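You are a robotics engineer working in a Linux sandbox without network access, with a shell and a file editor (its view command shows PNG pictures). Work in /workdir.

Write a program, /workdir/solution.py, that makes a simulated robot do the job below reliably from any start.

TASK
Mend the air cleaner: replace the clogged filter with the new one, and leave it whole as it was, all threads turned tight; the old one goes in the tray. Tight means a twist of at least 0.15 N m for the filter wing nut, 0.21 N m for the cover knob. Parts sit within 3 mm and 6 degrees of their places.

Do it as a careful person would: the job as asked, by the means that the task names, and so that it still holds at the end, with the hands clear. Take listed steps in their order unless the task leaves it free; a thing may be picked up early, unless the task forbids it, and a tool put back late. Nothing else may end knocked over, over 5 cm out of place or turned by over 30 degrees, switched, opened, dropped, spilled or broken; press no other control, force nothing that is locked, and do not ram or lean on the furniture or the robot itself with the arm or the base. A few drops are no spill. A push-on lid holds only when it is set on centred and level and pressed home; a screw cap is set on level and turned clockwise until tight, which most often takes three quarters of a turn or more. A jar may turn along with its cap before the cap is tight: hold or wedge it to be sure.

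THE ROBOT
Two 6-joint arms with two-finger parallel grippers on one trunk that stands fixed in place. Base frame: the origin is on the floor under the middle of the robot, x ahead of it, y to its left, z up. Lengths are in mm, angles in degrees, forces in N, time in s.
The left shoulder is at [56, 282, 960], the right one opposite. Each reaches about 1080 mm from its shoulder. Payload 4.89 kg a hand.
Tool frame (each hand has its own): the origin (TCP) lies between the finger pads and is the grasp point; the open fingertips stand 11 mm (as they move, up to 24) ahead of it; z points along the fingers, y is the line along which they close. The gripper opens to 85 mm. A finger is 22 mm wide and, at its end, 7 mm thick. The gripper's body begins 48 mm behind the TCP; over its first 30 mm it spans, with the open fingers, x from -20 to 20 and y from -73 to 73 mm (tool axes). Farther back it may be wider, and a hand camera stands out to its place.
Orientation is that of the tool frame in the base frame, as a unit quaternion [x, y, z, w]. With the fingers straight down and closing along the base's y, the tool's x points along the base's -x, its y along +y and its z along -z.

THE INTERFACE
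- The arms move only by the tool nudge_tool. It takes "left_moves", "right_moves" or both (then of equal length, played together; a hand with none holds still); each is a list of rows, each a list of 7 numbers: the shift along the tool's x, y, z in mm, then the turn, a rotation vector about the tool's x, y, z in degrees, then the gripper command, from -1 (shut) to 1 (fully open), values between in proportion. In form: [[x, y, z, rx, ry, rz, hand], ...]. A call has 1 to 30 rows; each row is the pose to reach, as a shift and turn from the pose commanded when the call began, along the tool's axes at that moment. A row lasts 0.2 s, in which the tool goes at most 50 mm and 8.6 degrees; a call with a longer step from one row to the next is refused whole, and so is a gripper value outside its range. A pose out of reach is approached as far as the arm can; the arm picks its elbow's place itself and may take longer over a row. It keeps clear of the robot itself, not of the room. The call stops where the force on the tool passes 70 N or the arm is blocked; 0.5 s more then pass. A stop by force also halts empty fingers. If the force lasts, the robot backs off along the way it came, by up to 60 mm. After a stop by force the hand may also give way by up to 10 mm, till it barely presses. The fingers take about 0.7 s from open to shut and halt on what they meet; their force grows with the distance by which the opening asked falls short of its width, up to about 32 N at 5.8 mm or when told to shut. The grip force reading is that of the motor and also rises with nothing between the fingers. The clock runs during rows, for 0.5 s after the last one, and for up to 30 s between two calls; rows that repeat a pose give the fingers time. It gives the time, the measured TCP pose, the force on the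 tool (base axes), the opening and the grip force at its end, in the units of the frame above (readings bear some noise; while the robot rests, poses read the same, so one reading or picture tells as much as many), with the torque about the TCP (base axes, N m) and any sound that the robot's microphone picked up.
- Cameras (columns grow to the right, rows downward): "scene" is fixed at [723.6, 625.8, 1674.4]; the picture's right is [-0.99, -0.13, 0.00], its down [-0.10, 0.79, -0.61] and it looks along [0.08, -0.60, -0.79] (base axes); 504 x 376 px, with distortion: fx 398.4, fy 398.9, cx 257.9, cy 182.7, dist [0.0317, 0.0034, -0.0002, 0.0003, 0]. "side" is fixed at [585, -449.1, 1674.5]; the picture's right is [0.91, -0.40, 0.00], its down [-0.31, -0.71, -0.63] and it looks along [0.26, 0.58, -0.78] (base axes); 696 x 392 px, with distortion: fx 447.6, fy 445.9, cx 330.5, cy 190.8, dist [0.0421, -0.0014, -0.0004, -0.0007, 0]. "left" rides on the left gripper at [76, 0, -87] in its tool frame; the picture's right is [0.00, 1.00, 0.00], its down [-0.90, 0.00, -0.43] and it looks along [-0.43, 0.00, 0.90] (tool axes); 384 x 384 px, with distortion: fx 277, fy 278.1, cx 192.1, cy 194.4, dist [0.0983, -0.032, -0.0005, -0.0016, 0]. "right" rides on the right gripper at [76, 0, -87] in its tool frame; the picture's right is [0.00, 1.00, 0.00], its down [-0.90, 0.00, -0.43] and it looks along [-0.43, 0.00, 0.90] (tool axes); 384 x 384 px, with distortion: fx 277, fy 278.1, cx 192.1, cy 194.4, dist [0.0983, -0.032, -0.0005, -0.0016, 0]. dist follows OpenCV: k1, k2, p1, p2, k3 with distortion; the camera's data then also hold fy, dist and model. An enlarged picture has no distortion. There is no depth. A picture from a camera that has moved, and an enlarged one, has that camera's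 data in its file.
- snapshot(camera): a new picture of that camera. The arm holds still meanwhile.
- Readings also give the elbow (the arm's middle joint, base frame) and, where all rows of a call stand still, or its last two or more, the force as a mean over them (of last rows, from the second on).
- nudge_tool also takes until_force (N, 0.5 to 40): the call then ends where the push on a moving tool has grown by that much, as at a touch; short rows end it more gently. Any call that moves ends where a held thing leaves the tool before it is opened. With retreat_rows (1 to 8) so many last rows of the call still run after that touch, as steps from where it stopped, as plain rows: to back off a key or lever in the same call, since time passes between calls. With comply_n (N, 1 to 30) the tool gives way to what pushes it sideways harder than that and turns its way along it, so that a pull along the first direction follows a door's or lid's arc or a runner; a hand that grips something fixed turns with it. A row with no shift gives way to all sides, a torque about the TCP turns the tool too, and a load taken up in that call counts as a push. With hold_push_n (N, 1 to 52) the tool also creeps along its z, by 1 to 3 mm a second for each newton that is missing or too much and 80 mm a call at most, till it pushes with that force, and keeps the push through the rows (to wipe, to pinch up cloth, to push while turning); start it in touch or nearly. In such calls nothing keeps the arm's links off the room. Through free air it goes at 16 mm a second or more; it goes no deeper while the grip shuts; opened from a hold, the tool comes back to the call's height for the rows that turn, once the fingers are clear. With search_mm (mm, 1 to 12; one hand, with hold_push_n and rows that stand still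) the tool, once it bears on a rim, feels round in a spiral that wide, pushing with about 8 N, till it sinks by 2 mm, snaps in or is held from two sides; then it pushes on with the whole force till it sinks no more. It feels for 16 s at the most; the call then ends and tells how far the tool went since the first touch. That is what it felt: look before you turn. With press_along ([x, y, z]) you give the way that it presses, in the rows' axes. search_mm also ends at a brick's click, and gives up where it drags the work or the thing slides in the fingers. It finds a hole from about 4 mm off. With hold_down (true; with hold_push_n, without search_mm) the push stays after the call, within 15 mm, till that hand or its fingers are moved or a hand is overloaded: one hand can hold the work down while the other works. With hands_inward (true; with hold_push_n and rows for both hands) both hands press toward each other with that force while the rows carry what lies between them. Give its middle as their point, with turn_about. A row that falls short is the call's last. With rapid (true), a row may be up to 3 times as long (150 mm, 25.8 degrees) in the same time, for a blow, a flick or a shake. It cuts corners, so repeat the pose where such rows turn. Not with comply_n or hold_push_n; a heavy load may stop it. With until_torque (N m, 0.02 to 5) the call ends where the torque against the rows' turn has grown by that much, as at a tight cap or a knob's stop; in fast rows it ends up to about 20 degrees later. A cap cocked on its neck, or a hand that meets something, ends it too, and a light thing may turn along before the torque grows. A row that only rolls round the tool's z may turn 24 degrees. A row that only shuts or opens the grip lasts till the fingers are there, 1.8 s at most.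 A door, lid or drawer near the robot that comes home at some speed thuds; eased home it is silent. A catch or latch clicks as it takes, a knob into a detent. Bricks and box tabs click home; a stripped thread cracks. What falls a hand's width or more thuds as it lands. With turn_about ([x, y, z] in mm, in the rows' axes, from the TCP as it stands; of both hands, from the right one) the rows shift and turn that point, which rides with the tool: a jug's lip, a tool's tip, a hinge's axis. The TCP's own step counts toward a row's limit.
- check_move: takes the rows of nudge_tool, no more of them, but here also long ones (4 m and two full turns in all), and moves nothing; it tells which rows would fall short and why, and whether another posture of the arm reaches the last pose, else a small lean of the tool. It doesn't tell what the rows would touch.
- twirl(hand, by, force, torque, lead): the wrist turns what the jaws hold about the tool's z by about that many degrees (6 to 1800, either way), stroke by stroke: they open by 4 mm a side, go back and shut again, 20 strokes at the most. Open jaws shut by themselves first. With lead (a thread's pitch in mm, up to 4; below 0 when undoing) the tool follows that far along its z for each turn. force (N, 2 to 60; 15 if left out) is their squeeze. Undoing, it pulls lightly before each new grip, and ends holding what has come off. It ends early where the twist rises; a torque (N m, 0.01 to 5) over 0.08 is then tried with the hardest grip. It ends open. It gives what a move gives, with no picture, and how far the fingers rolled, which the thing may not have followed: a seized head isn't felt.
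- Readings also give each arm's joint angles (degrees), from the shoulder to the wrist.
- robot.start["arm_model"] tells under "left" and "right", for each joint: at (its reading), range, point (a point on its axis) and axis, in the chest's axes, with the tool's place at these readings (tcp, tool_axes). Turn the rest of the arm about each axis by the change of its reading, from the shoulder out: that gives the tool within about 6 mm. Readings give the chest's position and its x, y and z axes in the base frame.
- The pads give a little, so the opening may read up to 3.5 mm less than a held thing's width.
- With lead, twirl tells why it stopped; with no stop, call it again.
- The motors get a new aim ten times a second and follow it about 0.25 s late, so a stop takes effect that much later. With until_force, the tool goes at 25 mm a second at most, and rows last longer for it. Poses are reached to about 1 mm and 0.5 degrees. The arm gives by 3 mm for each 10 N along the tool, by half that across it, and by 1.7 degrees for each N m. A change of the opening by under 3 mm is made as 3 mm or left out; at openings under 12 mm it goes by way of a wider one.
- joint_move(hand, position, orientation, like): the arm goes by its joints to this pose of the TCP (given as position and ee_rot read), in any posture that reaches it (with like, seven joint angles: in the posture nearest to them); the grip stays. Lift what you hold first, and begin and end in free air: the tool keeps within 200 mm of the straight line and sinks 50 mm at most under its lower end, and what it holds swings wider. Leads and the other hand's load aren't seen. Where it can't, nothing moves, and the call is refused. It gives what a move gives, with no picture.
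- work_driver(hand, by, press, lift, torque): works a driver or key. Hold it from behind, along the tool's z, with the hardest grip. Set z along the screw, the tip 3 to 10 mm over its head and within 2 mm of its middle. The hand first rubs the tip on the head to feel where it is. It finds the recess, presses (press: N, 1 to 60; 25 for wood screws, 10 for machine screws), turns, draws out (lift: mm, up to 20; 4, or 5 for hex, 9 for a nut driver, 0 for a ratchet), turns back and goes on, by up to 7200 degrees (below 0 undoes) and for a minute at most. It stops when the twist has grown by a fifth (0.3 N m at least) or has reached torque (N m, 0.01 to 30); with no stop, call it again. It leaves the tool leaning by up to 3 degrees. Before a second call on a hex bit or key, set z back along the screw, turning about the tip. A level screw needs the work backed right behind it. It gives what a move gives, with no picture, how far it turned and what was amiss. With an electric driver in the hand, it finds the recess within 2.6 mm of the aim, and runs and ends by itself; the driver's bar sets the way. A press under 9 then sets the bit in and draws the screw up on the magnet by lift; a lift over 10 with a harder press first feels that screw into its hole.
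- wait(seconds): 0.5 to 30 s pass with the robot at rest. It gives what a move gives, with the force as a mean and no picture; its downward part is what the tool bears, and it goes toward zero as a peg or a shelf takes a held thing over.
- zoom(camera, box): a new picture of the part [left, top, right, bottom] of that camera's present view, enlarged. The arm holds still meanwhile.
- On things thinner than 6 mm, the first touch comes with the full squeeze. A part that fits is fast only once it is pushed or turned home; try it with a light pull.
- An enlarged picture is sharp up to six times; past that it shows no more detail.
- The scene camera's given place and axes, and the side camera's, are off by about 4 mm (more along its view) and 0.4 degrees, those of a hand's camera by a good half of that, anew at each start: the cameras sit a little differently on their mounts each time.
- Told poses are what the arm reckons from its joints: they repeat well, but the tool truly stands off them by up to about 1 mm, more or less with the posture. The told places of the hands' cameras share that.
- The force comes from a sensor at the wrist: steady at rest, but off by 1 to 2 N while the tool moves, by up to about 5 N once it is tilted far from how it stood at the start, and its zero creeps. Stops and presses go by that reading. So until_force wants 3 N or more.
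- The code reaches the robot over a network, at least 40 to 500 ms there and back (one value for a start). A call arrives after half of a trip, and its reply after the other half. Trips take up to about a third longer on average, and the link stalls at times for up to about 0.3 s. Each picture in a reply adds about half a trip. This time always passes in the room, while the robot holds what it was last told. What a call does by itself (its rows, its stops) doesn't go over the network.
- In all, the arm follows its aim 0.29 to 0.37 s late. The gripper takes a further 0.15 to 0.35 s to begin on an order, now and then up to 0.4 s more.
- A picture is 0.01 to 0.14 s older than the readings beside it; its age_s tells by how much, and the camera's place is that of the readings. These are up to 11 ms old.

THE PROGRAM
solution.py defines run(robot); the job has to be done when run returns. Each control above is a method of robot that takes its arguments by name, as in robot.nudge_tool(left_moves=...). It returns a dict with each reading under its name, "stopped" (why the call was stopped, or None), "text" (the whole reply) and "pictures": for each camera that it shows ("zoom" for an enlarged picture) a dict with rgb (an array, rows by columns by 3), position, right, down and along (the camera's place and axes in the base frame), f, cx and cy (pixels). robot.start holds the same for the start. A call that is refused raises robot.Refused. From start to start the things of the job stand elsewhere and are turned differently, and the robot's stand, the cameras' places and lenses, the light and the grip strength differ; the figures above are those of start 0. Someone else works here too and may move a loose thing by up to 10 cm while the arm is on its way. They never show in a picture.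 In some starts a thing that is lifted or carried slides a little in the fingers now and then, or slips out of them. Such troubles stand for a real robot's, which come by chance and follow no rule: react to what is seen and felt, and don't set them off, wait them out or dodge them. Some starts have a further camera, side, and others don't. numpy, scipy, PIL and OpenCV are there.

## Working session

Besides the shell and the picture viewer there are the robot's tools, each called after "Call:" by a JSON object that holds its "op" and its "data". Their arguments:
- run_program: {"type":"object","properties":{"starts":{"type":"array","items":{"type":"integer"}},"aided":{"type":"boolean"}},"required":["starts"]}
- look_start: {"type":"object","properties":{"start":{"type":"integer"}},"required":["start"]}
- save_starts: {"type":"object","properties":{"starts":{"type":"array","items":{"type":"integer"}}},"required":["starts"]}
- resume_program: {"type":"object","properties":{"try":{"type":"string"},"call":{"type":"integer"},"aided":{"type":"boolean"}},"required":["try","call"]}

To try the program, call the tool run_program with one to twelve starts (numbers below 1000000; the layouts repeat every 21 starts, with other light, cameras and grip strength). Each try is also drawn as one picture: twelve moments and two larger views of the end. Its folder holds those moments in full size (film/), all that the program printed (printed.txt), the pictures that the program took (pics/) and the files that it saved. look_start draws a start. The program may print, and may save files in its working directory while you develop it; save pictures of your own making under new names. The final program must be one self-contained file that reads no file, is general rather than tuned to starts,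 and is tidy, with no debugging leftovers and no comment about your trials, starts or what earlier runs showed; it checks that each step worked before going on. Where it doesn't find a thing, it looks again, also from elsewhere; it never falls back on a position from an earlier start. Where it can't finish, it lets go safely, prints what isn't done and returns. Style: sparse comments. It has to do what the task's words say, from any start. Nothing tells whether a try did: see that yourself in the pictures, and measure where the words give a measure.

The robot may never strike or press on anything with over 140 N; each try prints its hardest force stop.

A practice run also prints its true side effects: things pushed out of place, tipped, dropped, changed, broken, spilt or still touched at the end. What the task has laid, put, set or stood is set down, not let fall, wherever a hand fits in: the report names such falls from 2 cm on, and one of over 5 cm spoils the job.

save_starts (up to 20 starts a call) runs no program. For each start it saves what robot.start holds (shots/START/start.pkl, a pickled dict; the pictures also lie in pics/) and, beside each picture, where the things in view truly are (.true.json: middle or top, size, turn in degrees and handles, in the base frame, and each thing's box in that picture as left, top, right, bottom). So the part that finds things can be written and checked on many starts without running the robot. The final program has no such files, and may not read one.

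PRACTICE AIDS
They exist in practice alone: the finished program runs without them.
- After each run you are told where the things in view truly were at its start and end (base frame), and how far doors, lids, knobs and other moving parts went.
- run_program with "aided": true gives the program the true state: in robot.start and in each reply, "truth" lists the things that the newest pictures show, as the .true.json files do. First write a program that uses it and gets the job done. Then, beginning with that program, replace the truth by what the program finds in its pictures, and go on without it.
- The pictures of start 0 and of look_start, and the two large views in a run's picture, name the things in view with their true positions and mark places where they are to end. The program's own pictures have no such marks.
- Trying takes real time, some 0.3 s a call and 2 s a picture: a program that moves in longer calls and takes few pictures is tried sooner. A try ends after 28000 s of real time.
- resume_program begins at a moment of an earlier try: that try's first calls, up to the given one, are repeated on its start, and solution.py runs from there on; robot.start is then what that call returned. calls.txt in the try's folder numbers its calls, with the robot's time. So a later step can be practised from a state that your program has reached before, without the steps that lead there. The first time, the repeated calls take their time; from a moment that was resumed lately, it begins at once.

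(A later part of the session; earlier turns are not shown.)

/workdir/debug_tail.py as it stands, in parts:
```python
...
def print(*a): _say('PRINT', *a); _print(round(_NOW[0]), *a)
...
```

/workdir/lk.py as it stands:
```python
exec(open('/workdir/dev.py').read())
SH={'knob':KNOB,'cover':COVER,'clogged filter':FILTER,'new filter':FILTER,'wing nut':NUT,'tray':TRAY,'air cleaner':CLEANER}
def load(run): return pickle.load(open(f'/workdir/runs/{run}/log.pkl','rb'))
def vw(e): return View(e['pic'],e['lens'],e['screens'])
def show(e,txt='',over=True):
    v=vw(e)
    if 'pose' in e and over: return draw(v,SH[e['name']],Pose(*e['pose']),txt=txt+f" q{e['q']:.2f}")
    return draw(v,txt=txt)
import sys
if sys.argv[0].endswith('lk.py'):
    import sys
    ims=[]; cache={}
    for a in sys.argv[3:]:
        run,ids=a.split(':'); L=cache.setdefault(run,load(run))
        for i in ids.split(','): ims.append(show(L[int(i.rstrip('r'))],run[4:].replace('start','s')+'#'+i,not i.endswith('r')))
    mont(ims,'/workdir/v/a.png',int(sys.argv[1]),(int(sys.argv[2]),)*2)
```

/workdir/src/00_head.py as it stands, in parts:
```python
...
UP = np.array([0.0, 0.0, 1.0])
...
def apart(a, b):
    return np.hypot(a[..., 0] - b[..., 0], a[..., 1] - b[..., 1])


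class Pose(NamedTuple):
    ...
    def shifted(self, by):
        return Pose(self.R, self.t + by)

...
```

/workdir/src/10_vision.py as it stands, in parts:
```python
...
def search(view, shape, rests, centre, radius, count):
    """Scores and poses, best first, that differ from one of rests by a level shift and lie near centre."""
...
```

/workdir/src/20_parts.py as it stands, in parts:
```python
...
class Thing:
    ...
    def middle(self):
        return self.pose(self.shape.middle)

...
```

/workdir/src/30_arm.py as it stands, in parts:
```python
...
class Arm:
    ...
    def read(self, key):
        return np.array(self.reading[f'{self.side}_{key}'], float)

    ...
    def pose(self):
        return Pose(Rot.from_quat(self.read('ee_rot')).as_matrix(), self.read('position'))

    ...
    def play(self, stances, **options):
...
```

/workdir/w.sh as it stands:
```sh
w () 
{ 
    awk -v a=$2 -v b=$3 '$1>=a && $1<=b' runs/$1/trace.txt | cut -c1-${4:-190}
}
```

Call:
{"op": "run_program", "data": {"starts": [2,32,25,24,28,26,39,22,36,21,37,33], "aided": true}}

```text
start 2: the program ran to its end; ended at 1341 s after 632 calls; force stops 0; side effects: air filter old was dropped, not set down; picture: runs/024_start2/film.png
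truly, at the start (base frame, mm): new filter middle [847.0, -95.0, 765.0], turned 7.0 degrees; air cleaner cover middle [820.0, -150.0, 893.0], turned -90.0 degrees; cover knob middle [820.0, -150.0, 943.0], turned -90.0 degrees; scrap pan top [802.0, -274.0, 744.0], turned 116.0 degrees
truly, at the end (base frame, mm): new filter middle [820.0, -150.0, 883.0], turned 80.0 degrees; air cleaner cover middle [689.0, -381.0, 781.0], turned -91.0 degrees; filter wing nut middle [764.0, -255.0, 753.0], turned 100.0 degrees; cover knob middle [761.0, -451.0, 749.0], turned 43.0 degrees; clogged filter middle [803.0, -277.0, 769.0], turned -135.0 degrees; scrap pan top [802.0, -274.0, 744.0], turned 116.0 degrees
407 Trying again: the clogged filter slipped out of the fingers.
526 Trying again: the wing nut slipped out of the fingers.
560 Trying again: the hand met something beside the wing nut.
590 Trying again: the hand met something beside the wing nut.
618 Trying again: the wing nut isn't where it was.
692 Trying again: the wing nut isn't where it was.
757 Trying again: the wing nut isn't where it was.
828 Trying again: the wing nut isn't where it was.
893 Trying again: the wing nut isn't where it was.
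966 Trying again: the wing nut isn't where it was.
1035 Trying again: the wing nut isn't where it was.
1104 Trying again: the wing nut isn't where it was.
1176 Trying again: the wing nut isn't where it was.
1252 Trying again: the wing nut isn't where it was.
1331 Trying again: the wing nut isn't where it was.
1331 Stopped: it went wrong too often. Not done: fit the wing nut, fit the cover, fit the knob, check the tray once more.
cpu 507

start 32: the program ran to its end; ended at 981 s after 507 calls; force stops 0; side effects: none; picture: runs/024_start32/film.png
truly, at the start (base frame, mm): new filter middle [802.0, 2.0, 765.0], turned 4.0 degrees; air cleaner cover middle [820.0, 50.0, 893.0], turned -90.0 degrees; cover knob middle [820.0, 50.0, 943.0], turned -90.0 degrees; scrap pan top [676.0, -172.0, 744.0], turned -176.0 degrees; tray middle [676.0, -172.0, 752.0], turned -176.0 degrees
truly, at the end (base frame, mm): new filter middle [821.0, 49.0, 883.0], turned -21.0 degrees; air cleaner cover middle [821.0, 50.0, 893.0], turned -90.0 degrees; cover knob middle [820.0, 50.0, 943.0], turned 19.0 degrees; clogged filter middle [673.0, -174.0, 769.0], turned -60.0 degrees; scrap pan top [676.0, -172.0, 744.0], turned -176.0 degrees
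23 Trying again: the knob doesn't show clearly.
417 Trying again: the wing nut slipped out of the fingers.
497 Trying again: the clogged filter slipped out of the fingers.
972 The air cleaner is whole again, with the new filter; the clogged one is in the tray.
cpu 38

start 25: the program ran to its end; ended at 870 s after 498 calls; force stops 0; side effects: none; picture: runs/024_start25/film.png
truly, at the start (base frame, mm): new filter middle [759.0, 115.0, 765.0], turned 168.0 degrees; air cleaner cover middle [820.0, 250.0, 893.0], turned -90.0 degrees; cover knob middle [820.0, 250.0, 943.0], turned -90.0 degrees; scrap pan top [822.0, -27.0, 744.0], turned 41.0 degrees
truly, at the end (base frame, mm): new filter middle [820.0, 250.0, 883.0], turned 167.0 degrees; air cleaner cover middle [820.0, 250.0, 893.0], turned -90.0 degrees; filter wing nut middle [820.0, 250.0, 917.0], turned -37.0 degrees; cover knob middle [820.0, 250.0, 943.0], turned 16.0 degrees; clogged filter middle [824.0, -26.0, 769.0], turned -89.0 degrees; scrap pan top [822.0, -27.0, 744.0], turned 41.0 degrees
193 Trying again: the cover slipped out of the fingers.
393 Trying again: the wing nut slipped out of the fingers.
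862 The air cleaner is whole again, with the new filter; the clogged one is in the tray.
cpu 39

start 24: the program ran to its end; ended at 1054 s after 551 calls; force stops 0; side effects: none; picture: runs/024_start24/film.png
truly, at the start (base frame, mm): new filter middle [765.0, 85.0, 765.0], turned -9.0 degrees; air cleaner cover middle [820.0, 250.0, 893.0], turned -90.0 degrees; cover knob middle [820.0, 250.0, 943.0], turned -90.0 degrees; scrap pan top [860.0, -60.0, 744.0], turned -90.0 degrees
truly, at the end (base frame, mm): new filter middle [821.0, 250.0, 883.0], turned -14.0 degrees; air cleaner cover middle [821.0, 249.0, 893.0], turned -90.0 degrees; cover knob middle [820.0, 250.0, 943.0], turned 173.0 degrees; clogged filter middle [863.0, -59.0, 769.0], turned -90.0 degrees; scrap pan top [860.0, -60.0, 744.0], turned -90.0 degrees
174 Trying again: the knob slipped out of the fingers.
534 Trying again: the new filter slipped out of the fingers.
579 The new filter doesn't sit home.
636 The new filter doesn't sit home.
1044 The air cleaner is whole again, with the new filter; the clogged one is in the tray.
cpu 28

start 28: the program ran to its end; ended at 949 s after 521 calls; force stops 0; side effects: none; picture: runs/024_start28/film.png
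truly, at the start (base frame, mm): new filter middle [838.0, -19.0, 765.0], turned 30.0 degrees; air cleaner cover middle [820.0, 150.0, 893.0], turned -90.0 degrees; cover knob middle [820.0, 150.0, 943.0], turned -90.0 degrees; scrap pan top [860.0, -160.0, 744.0], turned -90.0 degrees
truly, at the end (base frame, mm): new filter middle [821.0, 150.0, 883.0], turned 30.0 degrees; air cleaner cover middle [821.0, 149.0, 893.0], turned -91.0 degrees; filter wing nut middle [820.0, 150.0, 917.0], turned -43.0 degrees; cover knob middle [820.0, 150.0, 943.0], turned 18.0 degrees; clogged filter middle [862.0, -158.0, 769.0], turned -105.0 degrees; scrap pan top [860.0, -160.0, 744.0], turned -90.0 degrees
204 Trying again: the cover slipped out of the fingers.
445 Trying again: the clogged filter slipped out of the fingers.
940 The air cleaner is whole again, with the new filter; the clogged one is in the tray.
cpu 43

start 26: the program ran to its end; ended at 866 s after 513 calls; force stops 0; side effects: none; picture: runs/024_start26/film.png
truly, at the start (base frame, mm): new filter middle [800.0, 95.0, 765.0], turned 165.0 degrees; air cleaner cover middle [820.0, 200.0, 893.0], turned -90.0 degrees; cover knob middle [820.0, 200.0, 943.0], turned -90.0 degrees; scrap pan top [860.0, -110.0, 744.0], turned -90.0 degrees
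truly, at the end (base frame, mm): new filter middle [820.0, 200.0, 883.0], turned 105.0 degrees; air cleaner cover middle [820.0, 201.0, 893.0], turned -91.0 degrees; filter wing nut middle [820.0, 200.0, 917.0], turned -36.0 degrees; cover knob middle [820.0, 200.0, 943.0], turned 8.0 degrees; clogged filter middle [859.0, -112.0, 769.0], turned -90.0 degrees; scrap pan top [860.0, -110.0, 744.0], turned -90.0 degrees
452 Trying again: the new filter slipped out of the fingers.
508 Trying again: the wing nut slipped out of the fingers.
857 The air cleaner is whole again, with the new filter; the clogged one is in the tray.
cpu 33

start 39: the program ran to its end; ended at 455 s after 228 calls; force stops 1, the hardest at 85 N; side effects: none; picture: runs/024_start39/film.png
truly, at the start (base frame, mm): new filter middle [815.0, 87.0, 765.0], turned -32.0 degrees; air cleaner cover middle [820.0, 250.0, 893.0], turned -90.0 degrees; cover knob middle [820.0, 250.0, 943.0], turned -90.0 degrees; scrap pan top [860.0, -60.0, 744.0], turned -90.0 degrees
truly, at the end (base frame, mm): new filter middle [815.0, 87.0, 765.0], turned -32.0 degrees; air cleaner cover middle [689.0, 361.0, 781.0], turned -90.0 degrees; filter wing nut middle [832.0, 308.0, 749.0], turned 39.0 degrees; cover knob middle [769.0, 441.0, 749.0], turned 47.0 degrees; clogged filter middle [820.0, 250.0, 883.0], turned -90.0 degrees; scrap pan top [860.0, -60.0, 744.0], turned -90.0 degrees; service leaflet middle [1209.0, 249.0, 1013.0], turned -92.0 degrees; tray middle [860.0, -60.0, 752.0], turned -90.0 degrees
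422 Trying again: the wing nut slipped out of the fingers.
453 Trying again: the arm was stopped on its way.
453 Stopped: row 1 steps farther than a row can; nothing moved. Not done: take off the wing nut, put the clogged filter in the tray, fit the new filter, fit the wing nut, fit the cover, fit the knob, check the tray once more.
453 The left hand couldn't withdraw: row 1 steps farther than a row can; nothing moved.
cpu 20

start 22: the program ran to its end; ended at 1064 s after 489 calls; force stops 0; side effects: none; picture: runs/024_start22/film.png
truly, at the start (base frame, mm): new filter middle [818.0, 72.0, 765.0], turned 129.0 degrees; air cleaner cover middle [820.0, 150.0, 893.0], turned -90.0 degrees; cover knob middle [820.0, 150.0, 943.0], turned -90.0 degrees; scrap pan top [860.0, -160.0, 744.0], turned -90.0 degrees
truly, at the end (base frame, mm): new filter middle [821.0, 150.0, 883.0], turned 84.0 degrees; air cleaner cover middle [820.0, 149.0, 893.0], turned -99.0 degrees; cover knob middle [820.0, 150.0, 943.0], turned 11.0 degrees; clogged filter middle [858.0, -160.0, 769.0], turned -89.0 degrees; scrap pan top [860.0, -160.0, 744.0], turned -90.0 degrees
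452 Trying again: the wing nut slipped out of the fingers.
846 Trying again: the cover slipped out of the fingers.
1053 The air cleaner is whole again, with the new filter; the clogged one is in the tray.
cpu 36

start 36: the program ran to its end; ended at 1085 s after 543 calls; force stops 0; side effects: none; picture: runs/024_start36/film.png
truly, at the start (base frame, mm): new filter middle [727.0, 99.0, 765.0], turned 163.0 degrees; air cleaner cover middle [820.0, 150.0, 893.0], turned -90.0 degrees; cover knob middle [820.0, 150.0, 943.0], turned -90.0 degrees; scrap pan top [860.0, -160.0, 744.0], turned -90.0 degrees
truly, at the end (base frame, mm): new filter middle [820.0, 150.0, 883.0], turned 164.0 degrees; air cleaner cover middle [820.0, 150.0, 893.0], turned -91.0 degrees; cover knob middle [820.0, 150.0, 943.0], turned -22.0 degrees; clogged filter middle [862.0, -163.0, 769.0], turned -97.0 degrees; scrap pan top [860.0, -160.0, 744.0], turned -90.0 degrees
181 Trying again: the knob slipped out of the fingers.
324 Trying again: the cover slipped out of the fingers.
1075 The air cleaner is whole again, with the new filter; the clogged one is in the tray.
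cpu 49

start 21: the program ran to its end; ended at 847 s after 490 calls; force stops 0; side effects: none; picture: runs/024_start21/film.png
truly, at the start (base frame, mm): new filter middle [664.0, 53.0, 765.0], turned -56.0 degrees; air cleaner cover middle [820.0, 150.0, 893.0], turned -90.0 degrees; cover knob middle [820.0, 150.0, 943.0], turned -90.0 degrees; scrap pan top [799.0, -69.0, 744.0], turned 74.0 degrees
truly, at the end (base frame, mm): new filter middle [820.0, 150.0, 883.0], turned -34.0 degrees; air cleaner cover middle [820.0, 149.0, 893.0], turned -90.0 degrees; cover knob middle [820.0, 150.0, 943.0], turned 10.0 degrees; clogged filter middle [799.0, -71.0, 769.0], turned -135.0 degrees; scrap pan top [799.0, -69.0, 744.0], turned 74.0 degrees
399 Trying again: the clogged filter slipped out of the fingers.
455 Trying again: the new filter slipped out of the fingers.
840 The air cleaner is whole again, with the new filter; the clogged one is in the tray.
cpu 24

start 37: the program ran to its end; ended at 921 s after 513 calls; force stops 0; side effects: none; picture: runs/024_start37/film.png
truly, at the start (base frame, mm): new filter middle [792.0, -49.0, 765.0], turned 176.0 degrees; air cleaner cover middle [820.0, 150.0, 893.0], turned -90.0 degrees; cover knob middle [820.0, 150.0, 943.0], turned -90.0 degrees; scrap pan top [860.0, -160.0, 744.0], turned -90.0 degrees
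truly, at the end (base frame, mm): new filter middle [820.0, 150.0, 883.0], turned 105.0 degrees; air cleaner cover middle [820.0, 150.0, 893.0], turned -91.0 degrees; cover knob middle [820.0, 150.0, 943.0], turned -132.0 degrees; clogged filter middle [859.0, -163.0, 769.0], turned -90.0 degrees; scrap pan top [860.0, -160.0, 744.0], turned -90.0 degrees
177 Trying again: the knob slipped out of the fingers.
520 Trying again: the new filter isn't where it was.
540 Trying again: the new filter slipped out of the fingers.
913 The air cleaner is whole again, with the new filter; the clogged one is in the tray.
cpu 27

start 33: the program ran to its end; ended at 917 s after 544 calls; force stops 4, the hardest at 70 N; side effects: none; picture: runs/024_start33/film.png
truly, at the start (base frame, mm): new filter middle [750.0, 206.0, 765.0], turned 71.0 degrees; air cleaner cover middle [820.0, 200.0, 893.0], turned -90.0 degrees; cover knob middle [820.0, 200.0, 943.0], turned -90.0 degrees; scrap pan top [744.0, -37.0, 744.0], turned -112.0 degrees
truly, at the end (base frame, mm): new filter middle [820.0, 200.0, 883.0], turned 72.0 degrees; air cleaner cover middle [819.0, 200.0, 893.0], turned -90.0 degrees; filter wing nut middle [820.0, 200.0, 917.0], turned -39.0 degrees; cover knob middle [820.0, 200.0, 943.0], turned 9.0 degrees; clogged filter middle [746.0, -35.0, 769.0], turned -35.0 degrees; scrap pan top [744.0, -37.0, 744.0], turned -112.0 degrees
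363 Trying again: the wing nut slipped out of the fingers.
393 Trying again: the hand met something beside the wing nut.
409 Trying again: the arm was stopped on its way.
417 Trying again: the hand met something beside the wing nut.
441 Trying again: the arm was stopped on its way.
458 Trying again: the arm was stopped on its way.
459 Trying again: the arm was stopped on its way.
460 Trying again: the arm was stopped on its way.
461 Trying again: the arm was stopped on its way.
468 Trying again: the hand met something beside the wing nut.
532 Trying again: the clogged filter slipped out of the fingers.
910 The air cleaner is whole again, with the new filter; the clogged one is in the tray.
cpu 77
```

```bash
cd /workdir; . w.sh; w 024_start32 0 50 165 | grep -v "play"; echo; w 024_start39 425 460 215 | grep -v "q 0\.[0-4]"; echo;  w 024_start24 560 680 190 | grep "inspect\|hold\|PRINT\|until_force" | cut -c1-170
```

```text
   3.5 > find air cleaner
   3.5   snap#0 left
   3.5   inspect#1 left air cleaner [846.   40.5 873.1] yaw -1 tilt 0 moved [-6.8  3.2 11.1] q 0.53 true [820.0, 50.0, 893.0] yaw -90.0 tilt 0
   3.5   inspect#2 left air cleaner [797.6  58.  926.9] yaw 5 tilt 0 moved [ 15.4  -7.  -15.1] q 0.54 true [820.0, 50.0, 893.0] yaw -90.0 tilt 0
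   3.5   snap#3 left
   3.5   snap#4 right
   3.5   snap#5 scene
   3.5 > find new filter
   3.5   snap#6 left
   3.5   inspect#7 left new filter [788.6  10.2 789.9] yaw -5 tilt 0 moved [ 3.7 -0.5  0.1] q 0.71 true [802.0, 2.0, 765.0] yaw 4.0 tilt 0
   3.5 > find tray
   3.5   snap#8 left
   3.5   inspect#9 left tray [662.8 294.2 777.4] yaw 89 tilt 0 moved [-2.5 -0.6  0. ] q 0.39 true [676.0, -172.0, 752.0] yaw -176.0 tilt 0
   3.5   inspect#10 left tray [662.2 -11.  777.4] yaw 0 tilt 0 moved [-0.2 -0.3  0. ] q 0.35 true [676.0, -172.0, 752.0] yaw -176.0 tilt 0
   3.5   inspect#11 left tray [1090.3  263.8  777.4] yaw -1 tilt 0 moved [6.8 2.3 0. ] q 0.28 true [676.0, -172.0, 752.0] yaw -176.0 tilt 0
   3.5   inspect#12 left tray [662.6 -56.8 777.5] yaw 1 tilt 0 moved [-17.9  -0.1   0. ] q 0.29 true [676.0, -172.0, 752.0] yaw -176.0 tilt 0
   3.5   snap#13 right
   3.5   inspect#14 right tray [ 666.7 -171.2  777.5] yaw 94 tilt 0 moved [ 1.  -0.5  0. ] q 0.8 true [676.0, -172.0, 752.0] yaw -176.0 tilt 0
   3.5 > measure_stud 
  17.9   inspect#15 left knob [800.5  50.8 967.6] yaw 2 tilt 0 moved [ 3.  -7.2 -0.3] q 0.55 true [820.0, 50.0, 943.0] yaw -90.0 tilt 0
  22.7   inspect#16 left knob [799.   51.6 967.6] yaw -4 tilt 0 moved [-1.5  0.8  0. ] q 0.08 true [820.0, 50.0, 943.0] yaw -90.0 tilt 0
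  22.7 PRINT Trying again: the knob doesn't show clearly.
  22.7 > measure_stud 
  26.7   inspect#17 left knob [815.2  49.3 950.4] yaw -1 tilt 0 moved [ 14.7  -1.5 -17.2] q 0.66 true [820.0, 50.0, 943.0] yaw -90.0 tilt 0
  31.4   inspect#18 left knob [822.2  45.7 950.4] yaw 1 tilt 0 moved [ 7.  -3.5  0. ] q 0.77 true [820.0, 50.0, 943.0] yaw -90.0 tilt 0
  34.2   inspect#19 left knob [815.8  48.9 950.4] yaw -1 tilt 0 moved [ 0.7 -0.4  0. ] q 0.88 true [820.0, 50.0, 943.0] yaw -90.0 tilt 0
  37.1   inspect#20 left knob [821.7  52.3 950.4] yaw 0 tilt 0 moved [6.5 3.  0. ] q 0.8 true [820.0, 50.0, 943.0] yaw -90.0 tilt 0
  45.3 STUD [820.2  49.  739.7] 354 [-1.16, 0.08, 0.04, 0.02, 0.02, 0.02, 0.88]
  45.3 > lift_off knob

 427.3     play l 1 [833.7 312.9 984.4  64.9   0.1] at [834.3 313.1 984.1] 65 w 70.4 Fz 0.5 Mz -0.01 [-0.2 -0.5]  
 429.6 > find wing nut
 429.6   snap#18 left
 429.6   inspect#20 left wing nut [832.3 307.3 748.9] yaw 39 tilt 0 moved [0.2 0.2 0. ] q 0.74 true [832.0, 308.0, 749.0] yaw 39.0 tilt 0
 429.6 > pick wing nut left
 429.6   PLAN wing nut tilt 0 left [ 834.2  309.8  767.8 -126.2   15. ] 31
 450.1     play l 24 [ 841.6  320.   944.8 -126.2   15. ] at [841.7 319.7 945.2] -126 w 70.4 Fz -0.3 Mz -0.03 [ 0.1 -0.4]  
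 452.6     play l 8 [ 841.6  320.   815.1 -126.2   15. ] at [844.  322.4 871. ] -127 w 71.6 Fz 0.8 Mz -0.07 [-11.5   4. ]  stopped in row 8 (left hand): the force on the tool passed i
 452.6 PRINT Trying again: the arm was stopped on its way.
 452.6 > pick wing nut left
 452.6   PLAN wing nut tilt 0 left [ 834.2  309.8  767.8 -126.2   15. ] 31
 452.6 PRINT Stopped: row 1 steps farther than a row can; nothing moved. Not done: take off the wing nut, put the clogged filter in the tray, fit the new filter, fit the wing nut, fit the cover, fit the knob, check 
 452.6 > withdraw left
 452.6 PRINT The left hand couldn't withdraw: row 1 steps farther than a row can; nothing moved.
 452.6 > withdraw right
 454.8     play r 1 [ 450. -420. 1150.    0.    0.] at [ 450.4 -419.9 1150.5] 0 w 85.2 Fz -0.4 Mz 0.02 [ 0.2 -0.4]  

 563.8   hold#37 True [-1.1  0.1 48.3] tilt 1.8 [820.8 249.3 990.5] true [820.0, 249.0, 991.0] yaw -13.0 tilt 1
 574.9     play l 25 [821.2 249.8 902.8   0.    0. ] at [821.  250.2 906.2] 0 w 45.9 Fz -1.0 Mz 0.0 [1.3 0. ] {'until_force': 4} stopped in row 25 (left hand): the force 
 578.7   inspect#38 left new filter [821.9 249.7 883.4] yaw 0 tilt 1 moved [ 1.6  0.  -0. ] q 0.68 true [820.0, 250.0, 883.0] yaw -13.0 tilt 0
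 578.7 PRINT The new filter doesn't sit home.
 584.5     play l 3 [820.9 249.6 909.3   0.    0. ] at [821.  249.8 908.9] 0 w 72.1 Fz -1.1 Mz 0.01 [ 1.8 -0.4] {'until_force': 6} 
 591.8     play l 3 [ 820.9  249.6 1011.5    0.     0. ] at [ 820.7  249.2 1011.5] 0 w 45.9 Fz -2.2 Mz -0.01 [ 1.  -0.6] {'until_force': 15} 
 600.9     play l 12 [690.  510.  775.6   0.    0. ] at [689.2 509.5 791. ] 0 w 45.9 Fz -0.3 Mz 0.01 [ 1.  -0.5] {'until_force': 4} stopped in row 9 (left hand): the forc
 604.1   inspect#39 left new filter [688.8 509.2 765.5] yaw 1 tilt 0 moved [-0.3 -0.5  0.1] q 0.65 true [688.0, 509.0, 765.0] yaw -14.0 tilt 0
 605.8   inspect#40 left new filter [688.7 509.1 765.6] yaw 1 tilt 1 moved [ 0.  -0.   0.1] q 0.66 true [688.0, 509.0, 765.0] yaw -14.0 tilt 0
 610.1     play l 2 [688.5 509.2 787.6   0.    0. ] at [688.5 509.  787.5] 0 w 72.1 Fz -0.9 Mz 0.0 [ 1.6 -0.1] {'until_force': 5} 
 610.1   inspect#41 left new filter [688.3 509.1 765.7] yaw 0 tilt 1 moved [-0.3 -0.   0.1] q 0.76 true [688.0, 509.0, 765.0] yaw -14.0 tilt 0
 621.1   hold#42 True [-1.3 -0.1 47.9] tilt 1.4 [821.5 250.1 991.5] true [821.0, 250.0, 992.0] yaw -14.0 tilt 0
 632.3     play l 25 [820.7 249.6 902.4   0.    0. ] at [821.  249.6 905.5] 0 w 45.6 Fz -1.0 Mz 0.01 [ 1.  -0.5] {'until_force': 4} stopped in row 25 (left hand): the for
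 636.1   inspect#43 left new filter [821.9 249.4 883.5] yaw 1 tilt 1 moved [ 1.5 -0.3  0.1] q 0.67 true [821.0, 249.0, 883.0] yaw -14.0 tilt 0
 636.1 PRINT The new filter doesn't sit home.
 641.9     play l 3 [820.9 249.6 909.2   0.    0. ] at [821.1 249.8 909.6] 0 w 72.1 Fz -1.1 Mz 0.0 [ 1.5 -0.1] {'until_force': 6} 
 649.2     play l 3 [ 820.9  249.6 1011.5    0.     0. ] at [ 821.   250.  1011.4] 0 w 45.9 Fz -1.9 Mz -0.01 [2.6 0.2] {'until_force': 15} 
 658.2     play l 12 [690.  510.  775.5   0.    0. ] at [689.7 509.1 791.7] 0 w 45.9 Fz -1.0 Mz 0.0 [ 1.4 -1.4] {'until_force': 4} stopped in row 8 (left hand): the force
 661.5   inspect#44 left new filter [690.3 508.5 765.5] yaw -2 tilt 0 moved [ 0.4 -0.6  0.1] q 0.69 true [689.0, 509.0, 765.0] yaw -14.0 tilt 0
 663.1   inspect#45 left new filter [689.9 508.6 765.5] yaw 2 tilt 0 moved [-0.2  0.1  0. ] q 0.61 true [689.0, 509.0, 765.0] yaw -14.0 tilt 0
 667.4     play l 2 [689.9 508.7 787.5   0.    0. ] at [690.5 509.4 788.2] 0 w 72.1 Fz -0.7 Mz 0.0 [ 1.3 -0.4] {'until_force': 5} 
 667.4   inspect#46 left new filter [689.4 508.3 765.6] yaw 0 tilt 1 moved [-0.4 -0.3  0.1] q 0.73 true [689.0, 509.0, 765.0] yaw -14.0 tilt 0
 678.2   hold#47 True [-0.5 -0.1 48.3] tilt 1.3 [822.3 249.8 991.1] true [821.0, 250.0, 991.0] yaw -14.0 tilt 0
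```

```bash
cd /workdir; . w.sh; w 024_start33 365 480 185 | grep -v "q 0\.[0-4]" | grep "PLAN\|PRINT\|stopped in\|inspect\|blocked"; echo; w 024_start2 526 700 185 | grep -v "q 0\.[0-3]" | grep "PLAN\|PRINT\|stopped in\|inspect\|blocked" | head -24
```

```text
 369.5   inspect#20 left wing nut [760.3 264.8 748.9] yaw 31 tilt 0 moved [ 1.  -0.3  0. ] q 0.73 true [761.0, 264.0, 749.0] yaw 31.0 tilt 0
 369.5   PLAN wing nut tilt 0 left [765.4 267.8 768.1  30.7 -30. ] 26
 386.1   inspect#21 left wing nut [759.4 264.  748.9] yaw 31 tilt 0 moved [-0.9 -0.8  0. ] q 0.74 true [761.0, 264.0, 749.0] yaw 31.0 tilt 0
 386.1   PLAN wing nut tilt 0 left [764.5 267.1 768.1  31.  -30. ] 26
 391.4     play l 2 [764.5 267.1 768.1  31.  -30. ] at [775.2 274.3 790.4] 31 w 26.0 Fz -0.4 Mz 0.11 [-1.1  1.2] {'until_force': 5} stopped in row 2 (left hand): the force on the tool c
 392.9 PRINT Trying again: the hand met something beside the wing nut.
 394.9   inspect#23 left wing nut [759.5 264.1 748.9] yaw 31 tilt 0 moved [ 0.4 -0.   0. ] q 0.74 true [761.0, 264.0, 749.0] yaw 31.0 tilt 0
 394.9   PLAN wing nut tilt 0 left [759.5 264.1 765.8  45.9   0. ] 31
 408.9     play l 1 [759.5 264.1 798.8  45.9   0. ] at [759.3 263.8 805.1] 46 w 26.0 Fz 7.4 Mz -0.21 [-7.   2.6]  stopped in row 1 (left hand): the force on the tool passed i
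 408.9 PRINT Trying again: the arm was stopped on its way.
 408.9   PLAN wing nut tilt 0 left [759.5 264.1 765.8  45.9   0. ] 31
 411.7   inspect#24 left wing nut [759.7 264.4 748.9] yaw 31 tilt 0 moved [0.2 0.3 0. ] q 0.74 true [761.0, 264.0, 749.0] yaw 31.0 tilt 0
 411.7   PLAN wing nut tilt 0 left [759.7 264.4 765.8  45.7   0. ] 31
 415.8     play l 1 [759.7 264.4 765.8  45.7   0. ] at [759.  265.5 799.1] 45 w 31.2 Fz -0.3 Mz -0.01 [-0.3 -0.5] {'until_force': 5} stopped in row 1 (left hand): the force on the tool 
 416.6 PRINT Trying again: the hand met something beside the wing nut.
 418.7   inspect#26 left wing nut [759.8 264.6 748.9] yaw 31 tilt 0 moved [0.2 0.5 0. ] q 0.75 true [761.0, 264.0, 749.0] yaw 31.0 tilt 0
 418.7   PLAN wing nut tilt 0 left [ 759.8  264.6  765.8 -134.4    0. ] 31
 438.7   inspect#27 left wing nut [760.6 264.5 748.9] yaw 31 tilt 0 moved [ 0.8 -0.1  0. ] q 0.71 true [761.0, 264.0, 749.0] yaw 31.0 tilt 0
 438.7   PLAN wing nut tilt 0 left [766.5 270.6 766.5  45.9 -45. ] 50
 440.9 PRINT Trying again: the arm was stopped on its way.
 440.9   PLAN wing nut tilt 0 left [766.5 270.6 766.5  45.9 -45. ] 50
 449.0   inspect#28 left wing nut [759.9 264.5 748.9] yaw 31 tilt 0 moved [-0.7 -0.   0. ] q 0.72 true [761.0, 264.0, 749.0] yaw 31.0 tilt 0
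 449.0   PLAN wing nut tilt 0 left [ 759.9  264.5  765.8 -134.1    0. ] 31
 457.8     play l 5 [ 759.9  264.5  798.8 -134.1    0. ] at [758.2 266.1 809.4] -135 w 50.0 Fz 3.2 Mz -0.19 [-5.2  0.8]  stopped in row 5 (left hand): the force on the tool passed i
 457.8 PRINT Trying again: the arm was stopped on its way.
 457.8   PLAN wing nut tilt 0 left [ 759.9  264.5  765.8 -134.1    0. ] 31
 458.9 PRINT Trying again: the arm was stopped on its way.
 458.9   PLAN wing nut tilt 0 left [ 759.9  264.5  765.8 -134.1    0. ] 31
 460.1     play l 1 [ 759.9  264.5  798.8 -134.1    0. ] at [758.9 265.7 804.6] -135 w 50.0 Fz 1.8 Mz -0.14 [-4.7  1. ]  stopped in row 1 (left hand): the force on the tool passed i
 460.1 PRINT Trying again: the arm was stopped on its way.
 460.1   PLAN wing nut tilt 0 left [ 759.9  264.5  765.8 -134.1    0. ] 31
 461.1 PRINT Trying again: the arm was stopped on its way.
 461.1   PLAN wing nut tilt 0 left [ 759.9  264.5  765.8 -134.1    0. ] 31
 463.1     play l 1 [ 759.9  264.5  798.8 -134.1    0. ] at [760.  266.  800.1] -134 w 37.9 Fz -1.8 Mz -0.09 [-3.  2.]  stopped in row 1 (left hand): the force on the tool passed i
 463.1   inspect#29 left wing nut [760.6 263.6 748.9] yaw 30 tilt 0 moved [ 0.7 -0.9  0. ] q 0.73 true [761.0, 264.0, 749.0] yaw 31.0 tilt 0
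 463.1   PLAN wing nut tilt 0 left [ 760.6  263.6  765.8 -134.8    0. ] 31
 467.4     play l 1 [ 760.6  263.6  765.8 -134.8    0. ] at [759.8 265.1 802.4] -135 w 30.0 Fz 2.9 Mz -0.11 [-5.3  3.3] {'until_force': 5} stopped in row 1 (left hand): the force on the
 468.3 PRINT Trying again: the hand met something beside the wing nut.
 470.3   inspect#31 left wing nut [760.4 264.7 748.9] yaw 31 tilt 0 moved [1.1 0.1 0. ] q 0.72 true [761.0, 264.0, 749.0] yaw 31.0 tilt 0
 470.3   PLAN wing nut tilt 0 left [766.3 270.8 766.5  45.9 -45. ] 50

 534.3   inspect#42 right wing nut [ 767.  -256.   749.7] yaw 100 tilt 0 moved [-0.2 -0.4  0. ] q 0.77 true [765.0, -255.0, 753.0] yaw 100.0 tilt 0
 534.3   PLAN wing nut tilt 0 right [ 765.7 -253.2  768.6  114.6  -15. ] 26
 551.8   inspect#43 right wing nut [ 765.7 -254.2  749.7] yaw 100 tilt 0 moved [-1.3  1.8 -0. ] q 0.75 true [765.0, -255.0, 753.0] yaw 100.0 tilt 0
 551.8   PLAN wing nut tilt 0 right [ 764.4 -251.4  768.6  114.9  -15. ] 26
 558.1     play r 2 [ 764.4 -251.4  768.6  114.9  -15. ] at [ 764.4 -250.8  770.6] 115 w 26.0 Fz 1.4 Mz 0.0 [0.  0.9] {'until_force': 5} stopped in row 2 (right hand): the force on the 
 559.7 PRINT Trying again: the hand met something beside the wing nut.
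 561.8   inspect#45 right wing nut [ 765.7 -254.2  749.7] yaw 100 tilt 0 moved [ 0.1 -0.   0. ] q 0.78 true [765.0, -255.0, 753.0] yaw 100.0 tilt 0
 561.8   PLAN wing nut tilt 0 right [ 764.3 -251.4  768.6  -65.1   15. ] 26
 581.3   inspect#46 right wing nut [ 766.8 -257.7  749.7] yaw 100 tilt 0 moved [ 1.1 -3.5  0. ] q 0.68 true [765.0, -255.0, 753.0] yaw 100.0 tilt 0
 581.3   PLAN wing nut tilt 0 right [ 766.8 -257.7  766.3  -50.2    0. ] 36
 588.3     play r 1 [ 766.8 -257.7  766.3  -50.2    0. ] at [ 766.9 -257.8  767.5] -50 w 36.1 Fz 1.7 Mz 0.0 [ 0.6 -0.1] {'until_force': 5} stopped in row 1 (right hand): the force on th
 589.7 PRINT Trying again: the hand met something beside the wing nut.
 591.8   inspect#48 right wing nut [ 765.9 -256.5  749.7] yaw 101 tilt 0 moved [1.2 0.6 0. ] q 0.72 true [764.0, -255.0, 753.0] yaw 100.0 tilt 0
 591.8   PLAN wing nut tilt 0 right [ 764.6 -253.7  768.6  -64.5   15. ] 26
 608.1   inspect#49 right wing nut [ 766.5 -258.   749.7] yaw 100 tilt 0 moved [ 0.6 -1.5 -0. ] q 0.71 true [764.0, -255.0, 753.0] yaw 100.0 tilt 0
 608.1   PLAN wing nut tilt 0 right [ 766.5 -258.   766.3  130.1    0. ] 36
 617.7 PRINT Trying again: the wing nut isn't where it was.
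 621.4   inspect#58 scene wing nut [ 657.8 -778.2  753.3] yaw -179 tilt 95 moved [-4.7 15.9  5. ] q 0.44 true [764.0, -255.0, 753.0] yaw 100.0 tilt 0
 666.0   inspect#67 right wing nut [ 767.3 -255.9  749.7] yaw 100 tilt 0 moved [1.2 1.6 0. ] q 0.73 true [764.0, -255.0, 753.0] yaw 100.0 tilt 0
 666.0   PLAN wing nut tilt 0 right [ 766.  -253.1  768.6  -65.    15. ] 26
 682.4   inspect#68 right wing nut [ 766.3 -258.   749.7] yaw 100 tilt 0 moved [-1.  -2.1 -0. ] q 0.71 true [764.0, -255.0, 753.0] yaw 100.0 tilt 0
 682.4   PLAN wing nut tilt 0 right [ 766.3 -258.   766.3  130.2    0. ] 36
 691.5 PRINT Trying again: the wing nut isn't where it was.
```

```bash
cd /workdir; cat > t19.py <<'EOF'
exec(open('lk.py').read())
import re,collections
D=collections.defaultdict(list)
for f in sorted(glob.glob('runs/02[1-4]_*/trace.txt')):
    t=open(f).read(); L=load(f[5:-10]); stud=np.array(re.search(r'STUD \[(.*?)\]',t)[1].split(),float)
    for m in re.finditer(r'> spot_on_stud (.*)\n(?:.*play.*\n)*.*inspect#(\d+) .* true \[(.*?)\]',t):
        e=L[int(m[2])]; tr_=np.array(m[3].split(','),float); sh=SH[m[1]]; pose=Pose(*e['pose'])
        if apart(tr_,stud)>4 or tr_[2]<850 or pose.tilt>10: continue
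        h=2*sh.middle[2]; ray=pose(UP*h)-vw(e).position
        p2=pose.shifted(ray*(ray[:2]@(stud-pose.t)[:2])/(ray[:2]@ray[:2]))
        D[m[1]].append((pose(sh.middle)[2]-tr_[2]+740-stud[2],p2(sh.middle)[2]-tr_[2]+740-stud[2],apart(p2.t,stud),e['q']))
for k,v in D.items():
    v=np.array(v); print(k,len(v),*[np.percentile(v[:,j],[0,50,100]).round(2) for j in range(4)], 'mix',np.percentile(0.7*v[:,0]+0.3*v[:,1],[0,50,100]).round(1))
EOF
python3 t19.py
```

```text
wing nut 87 [-1.89 -0.17  1.12] [-1.13 -0.15  0.97] [0.   0.16 0.89] [0.38 0.54 0.64] mix [-1.5 -0.2  0.9]
new filter 43 [-1.89  0.04  0.99] [-1.14  1.79  3.75] [0.02 0.3  1.21] [0.65 0.71 0.78] mix [-1.7  0.6  1.2]
cover 37 [-0.99 -0.    0.82] [-1.66  0.48  3.03] [0.01 0.34 1.53] [0.57 0.7  0.87] mix [-0.8  0.2  1.1]
knob 36 [-0.82 -0.16  0.77] [-1.01 -0.1   0.66] [0.01 0.11 0.32] [0.73 0.82 0.9 ] mix [-0.9 -0.1  0.7]
clogged filter 13 [0.64 0.81 0.99] [-1.47 -0.8   0.2 ] [0.09 0.36 0.65] [0.54 0.55 0.57] mix [0.1 0.4 0.8]
```

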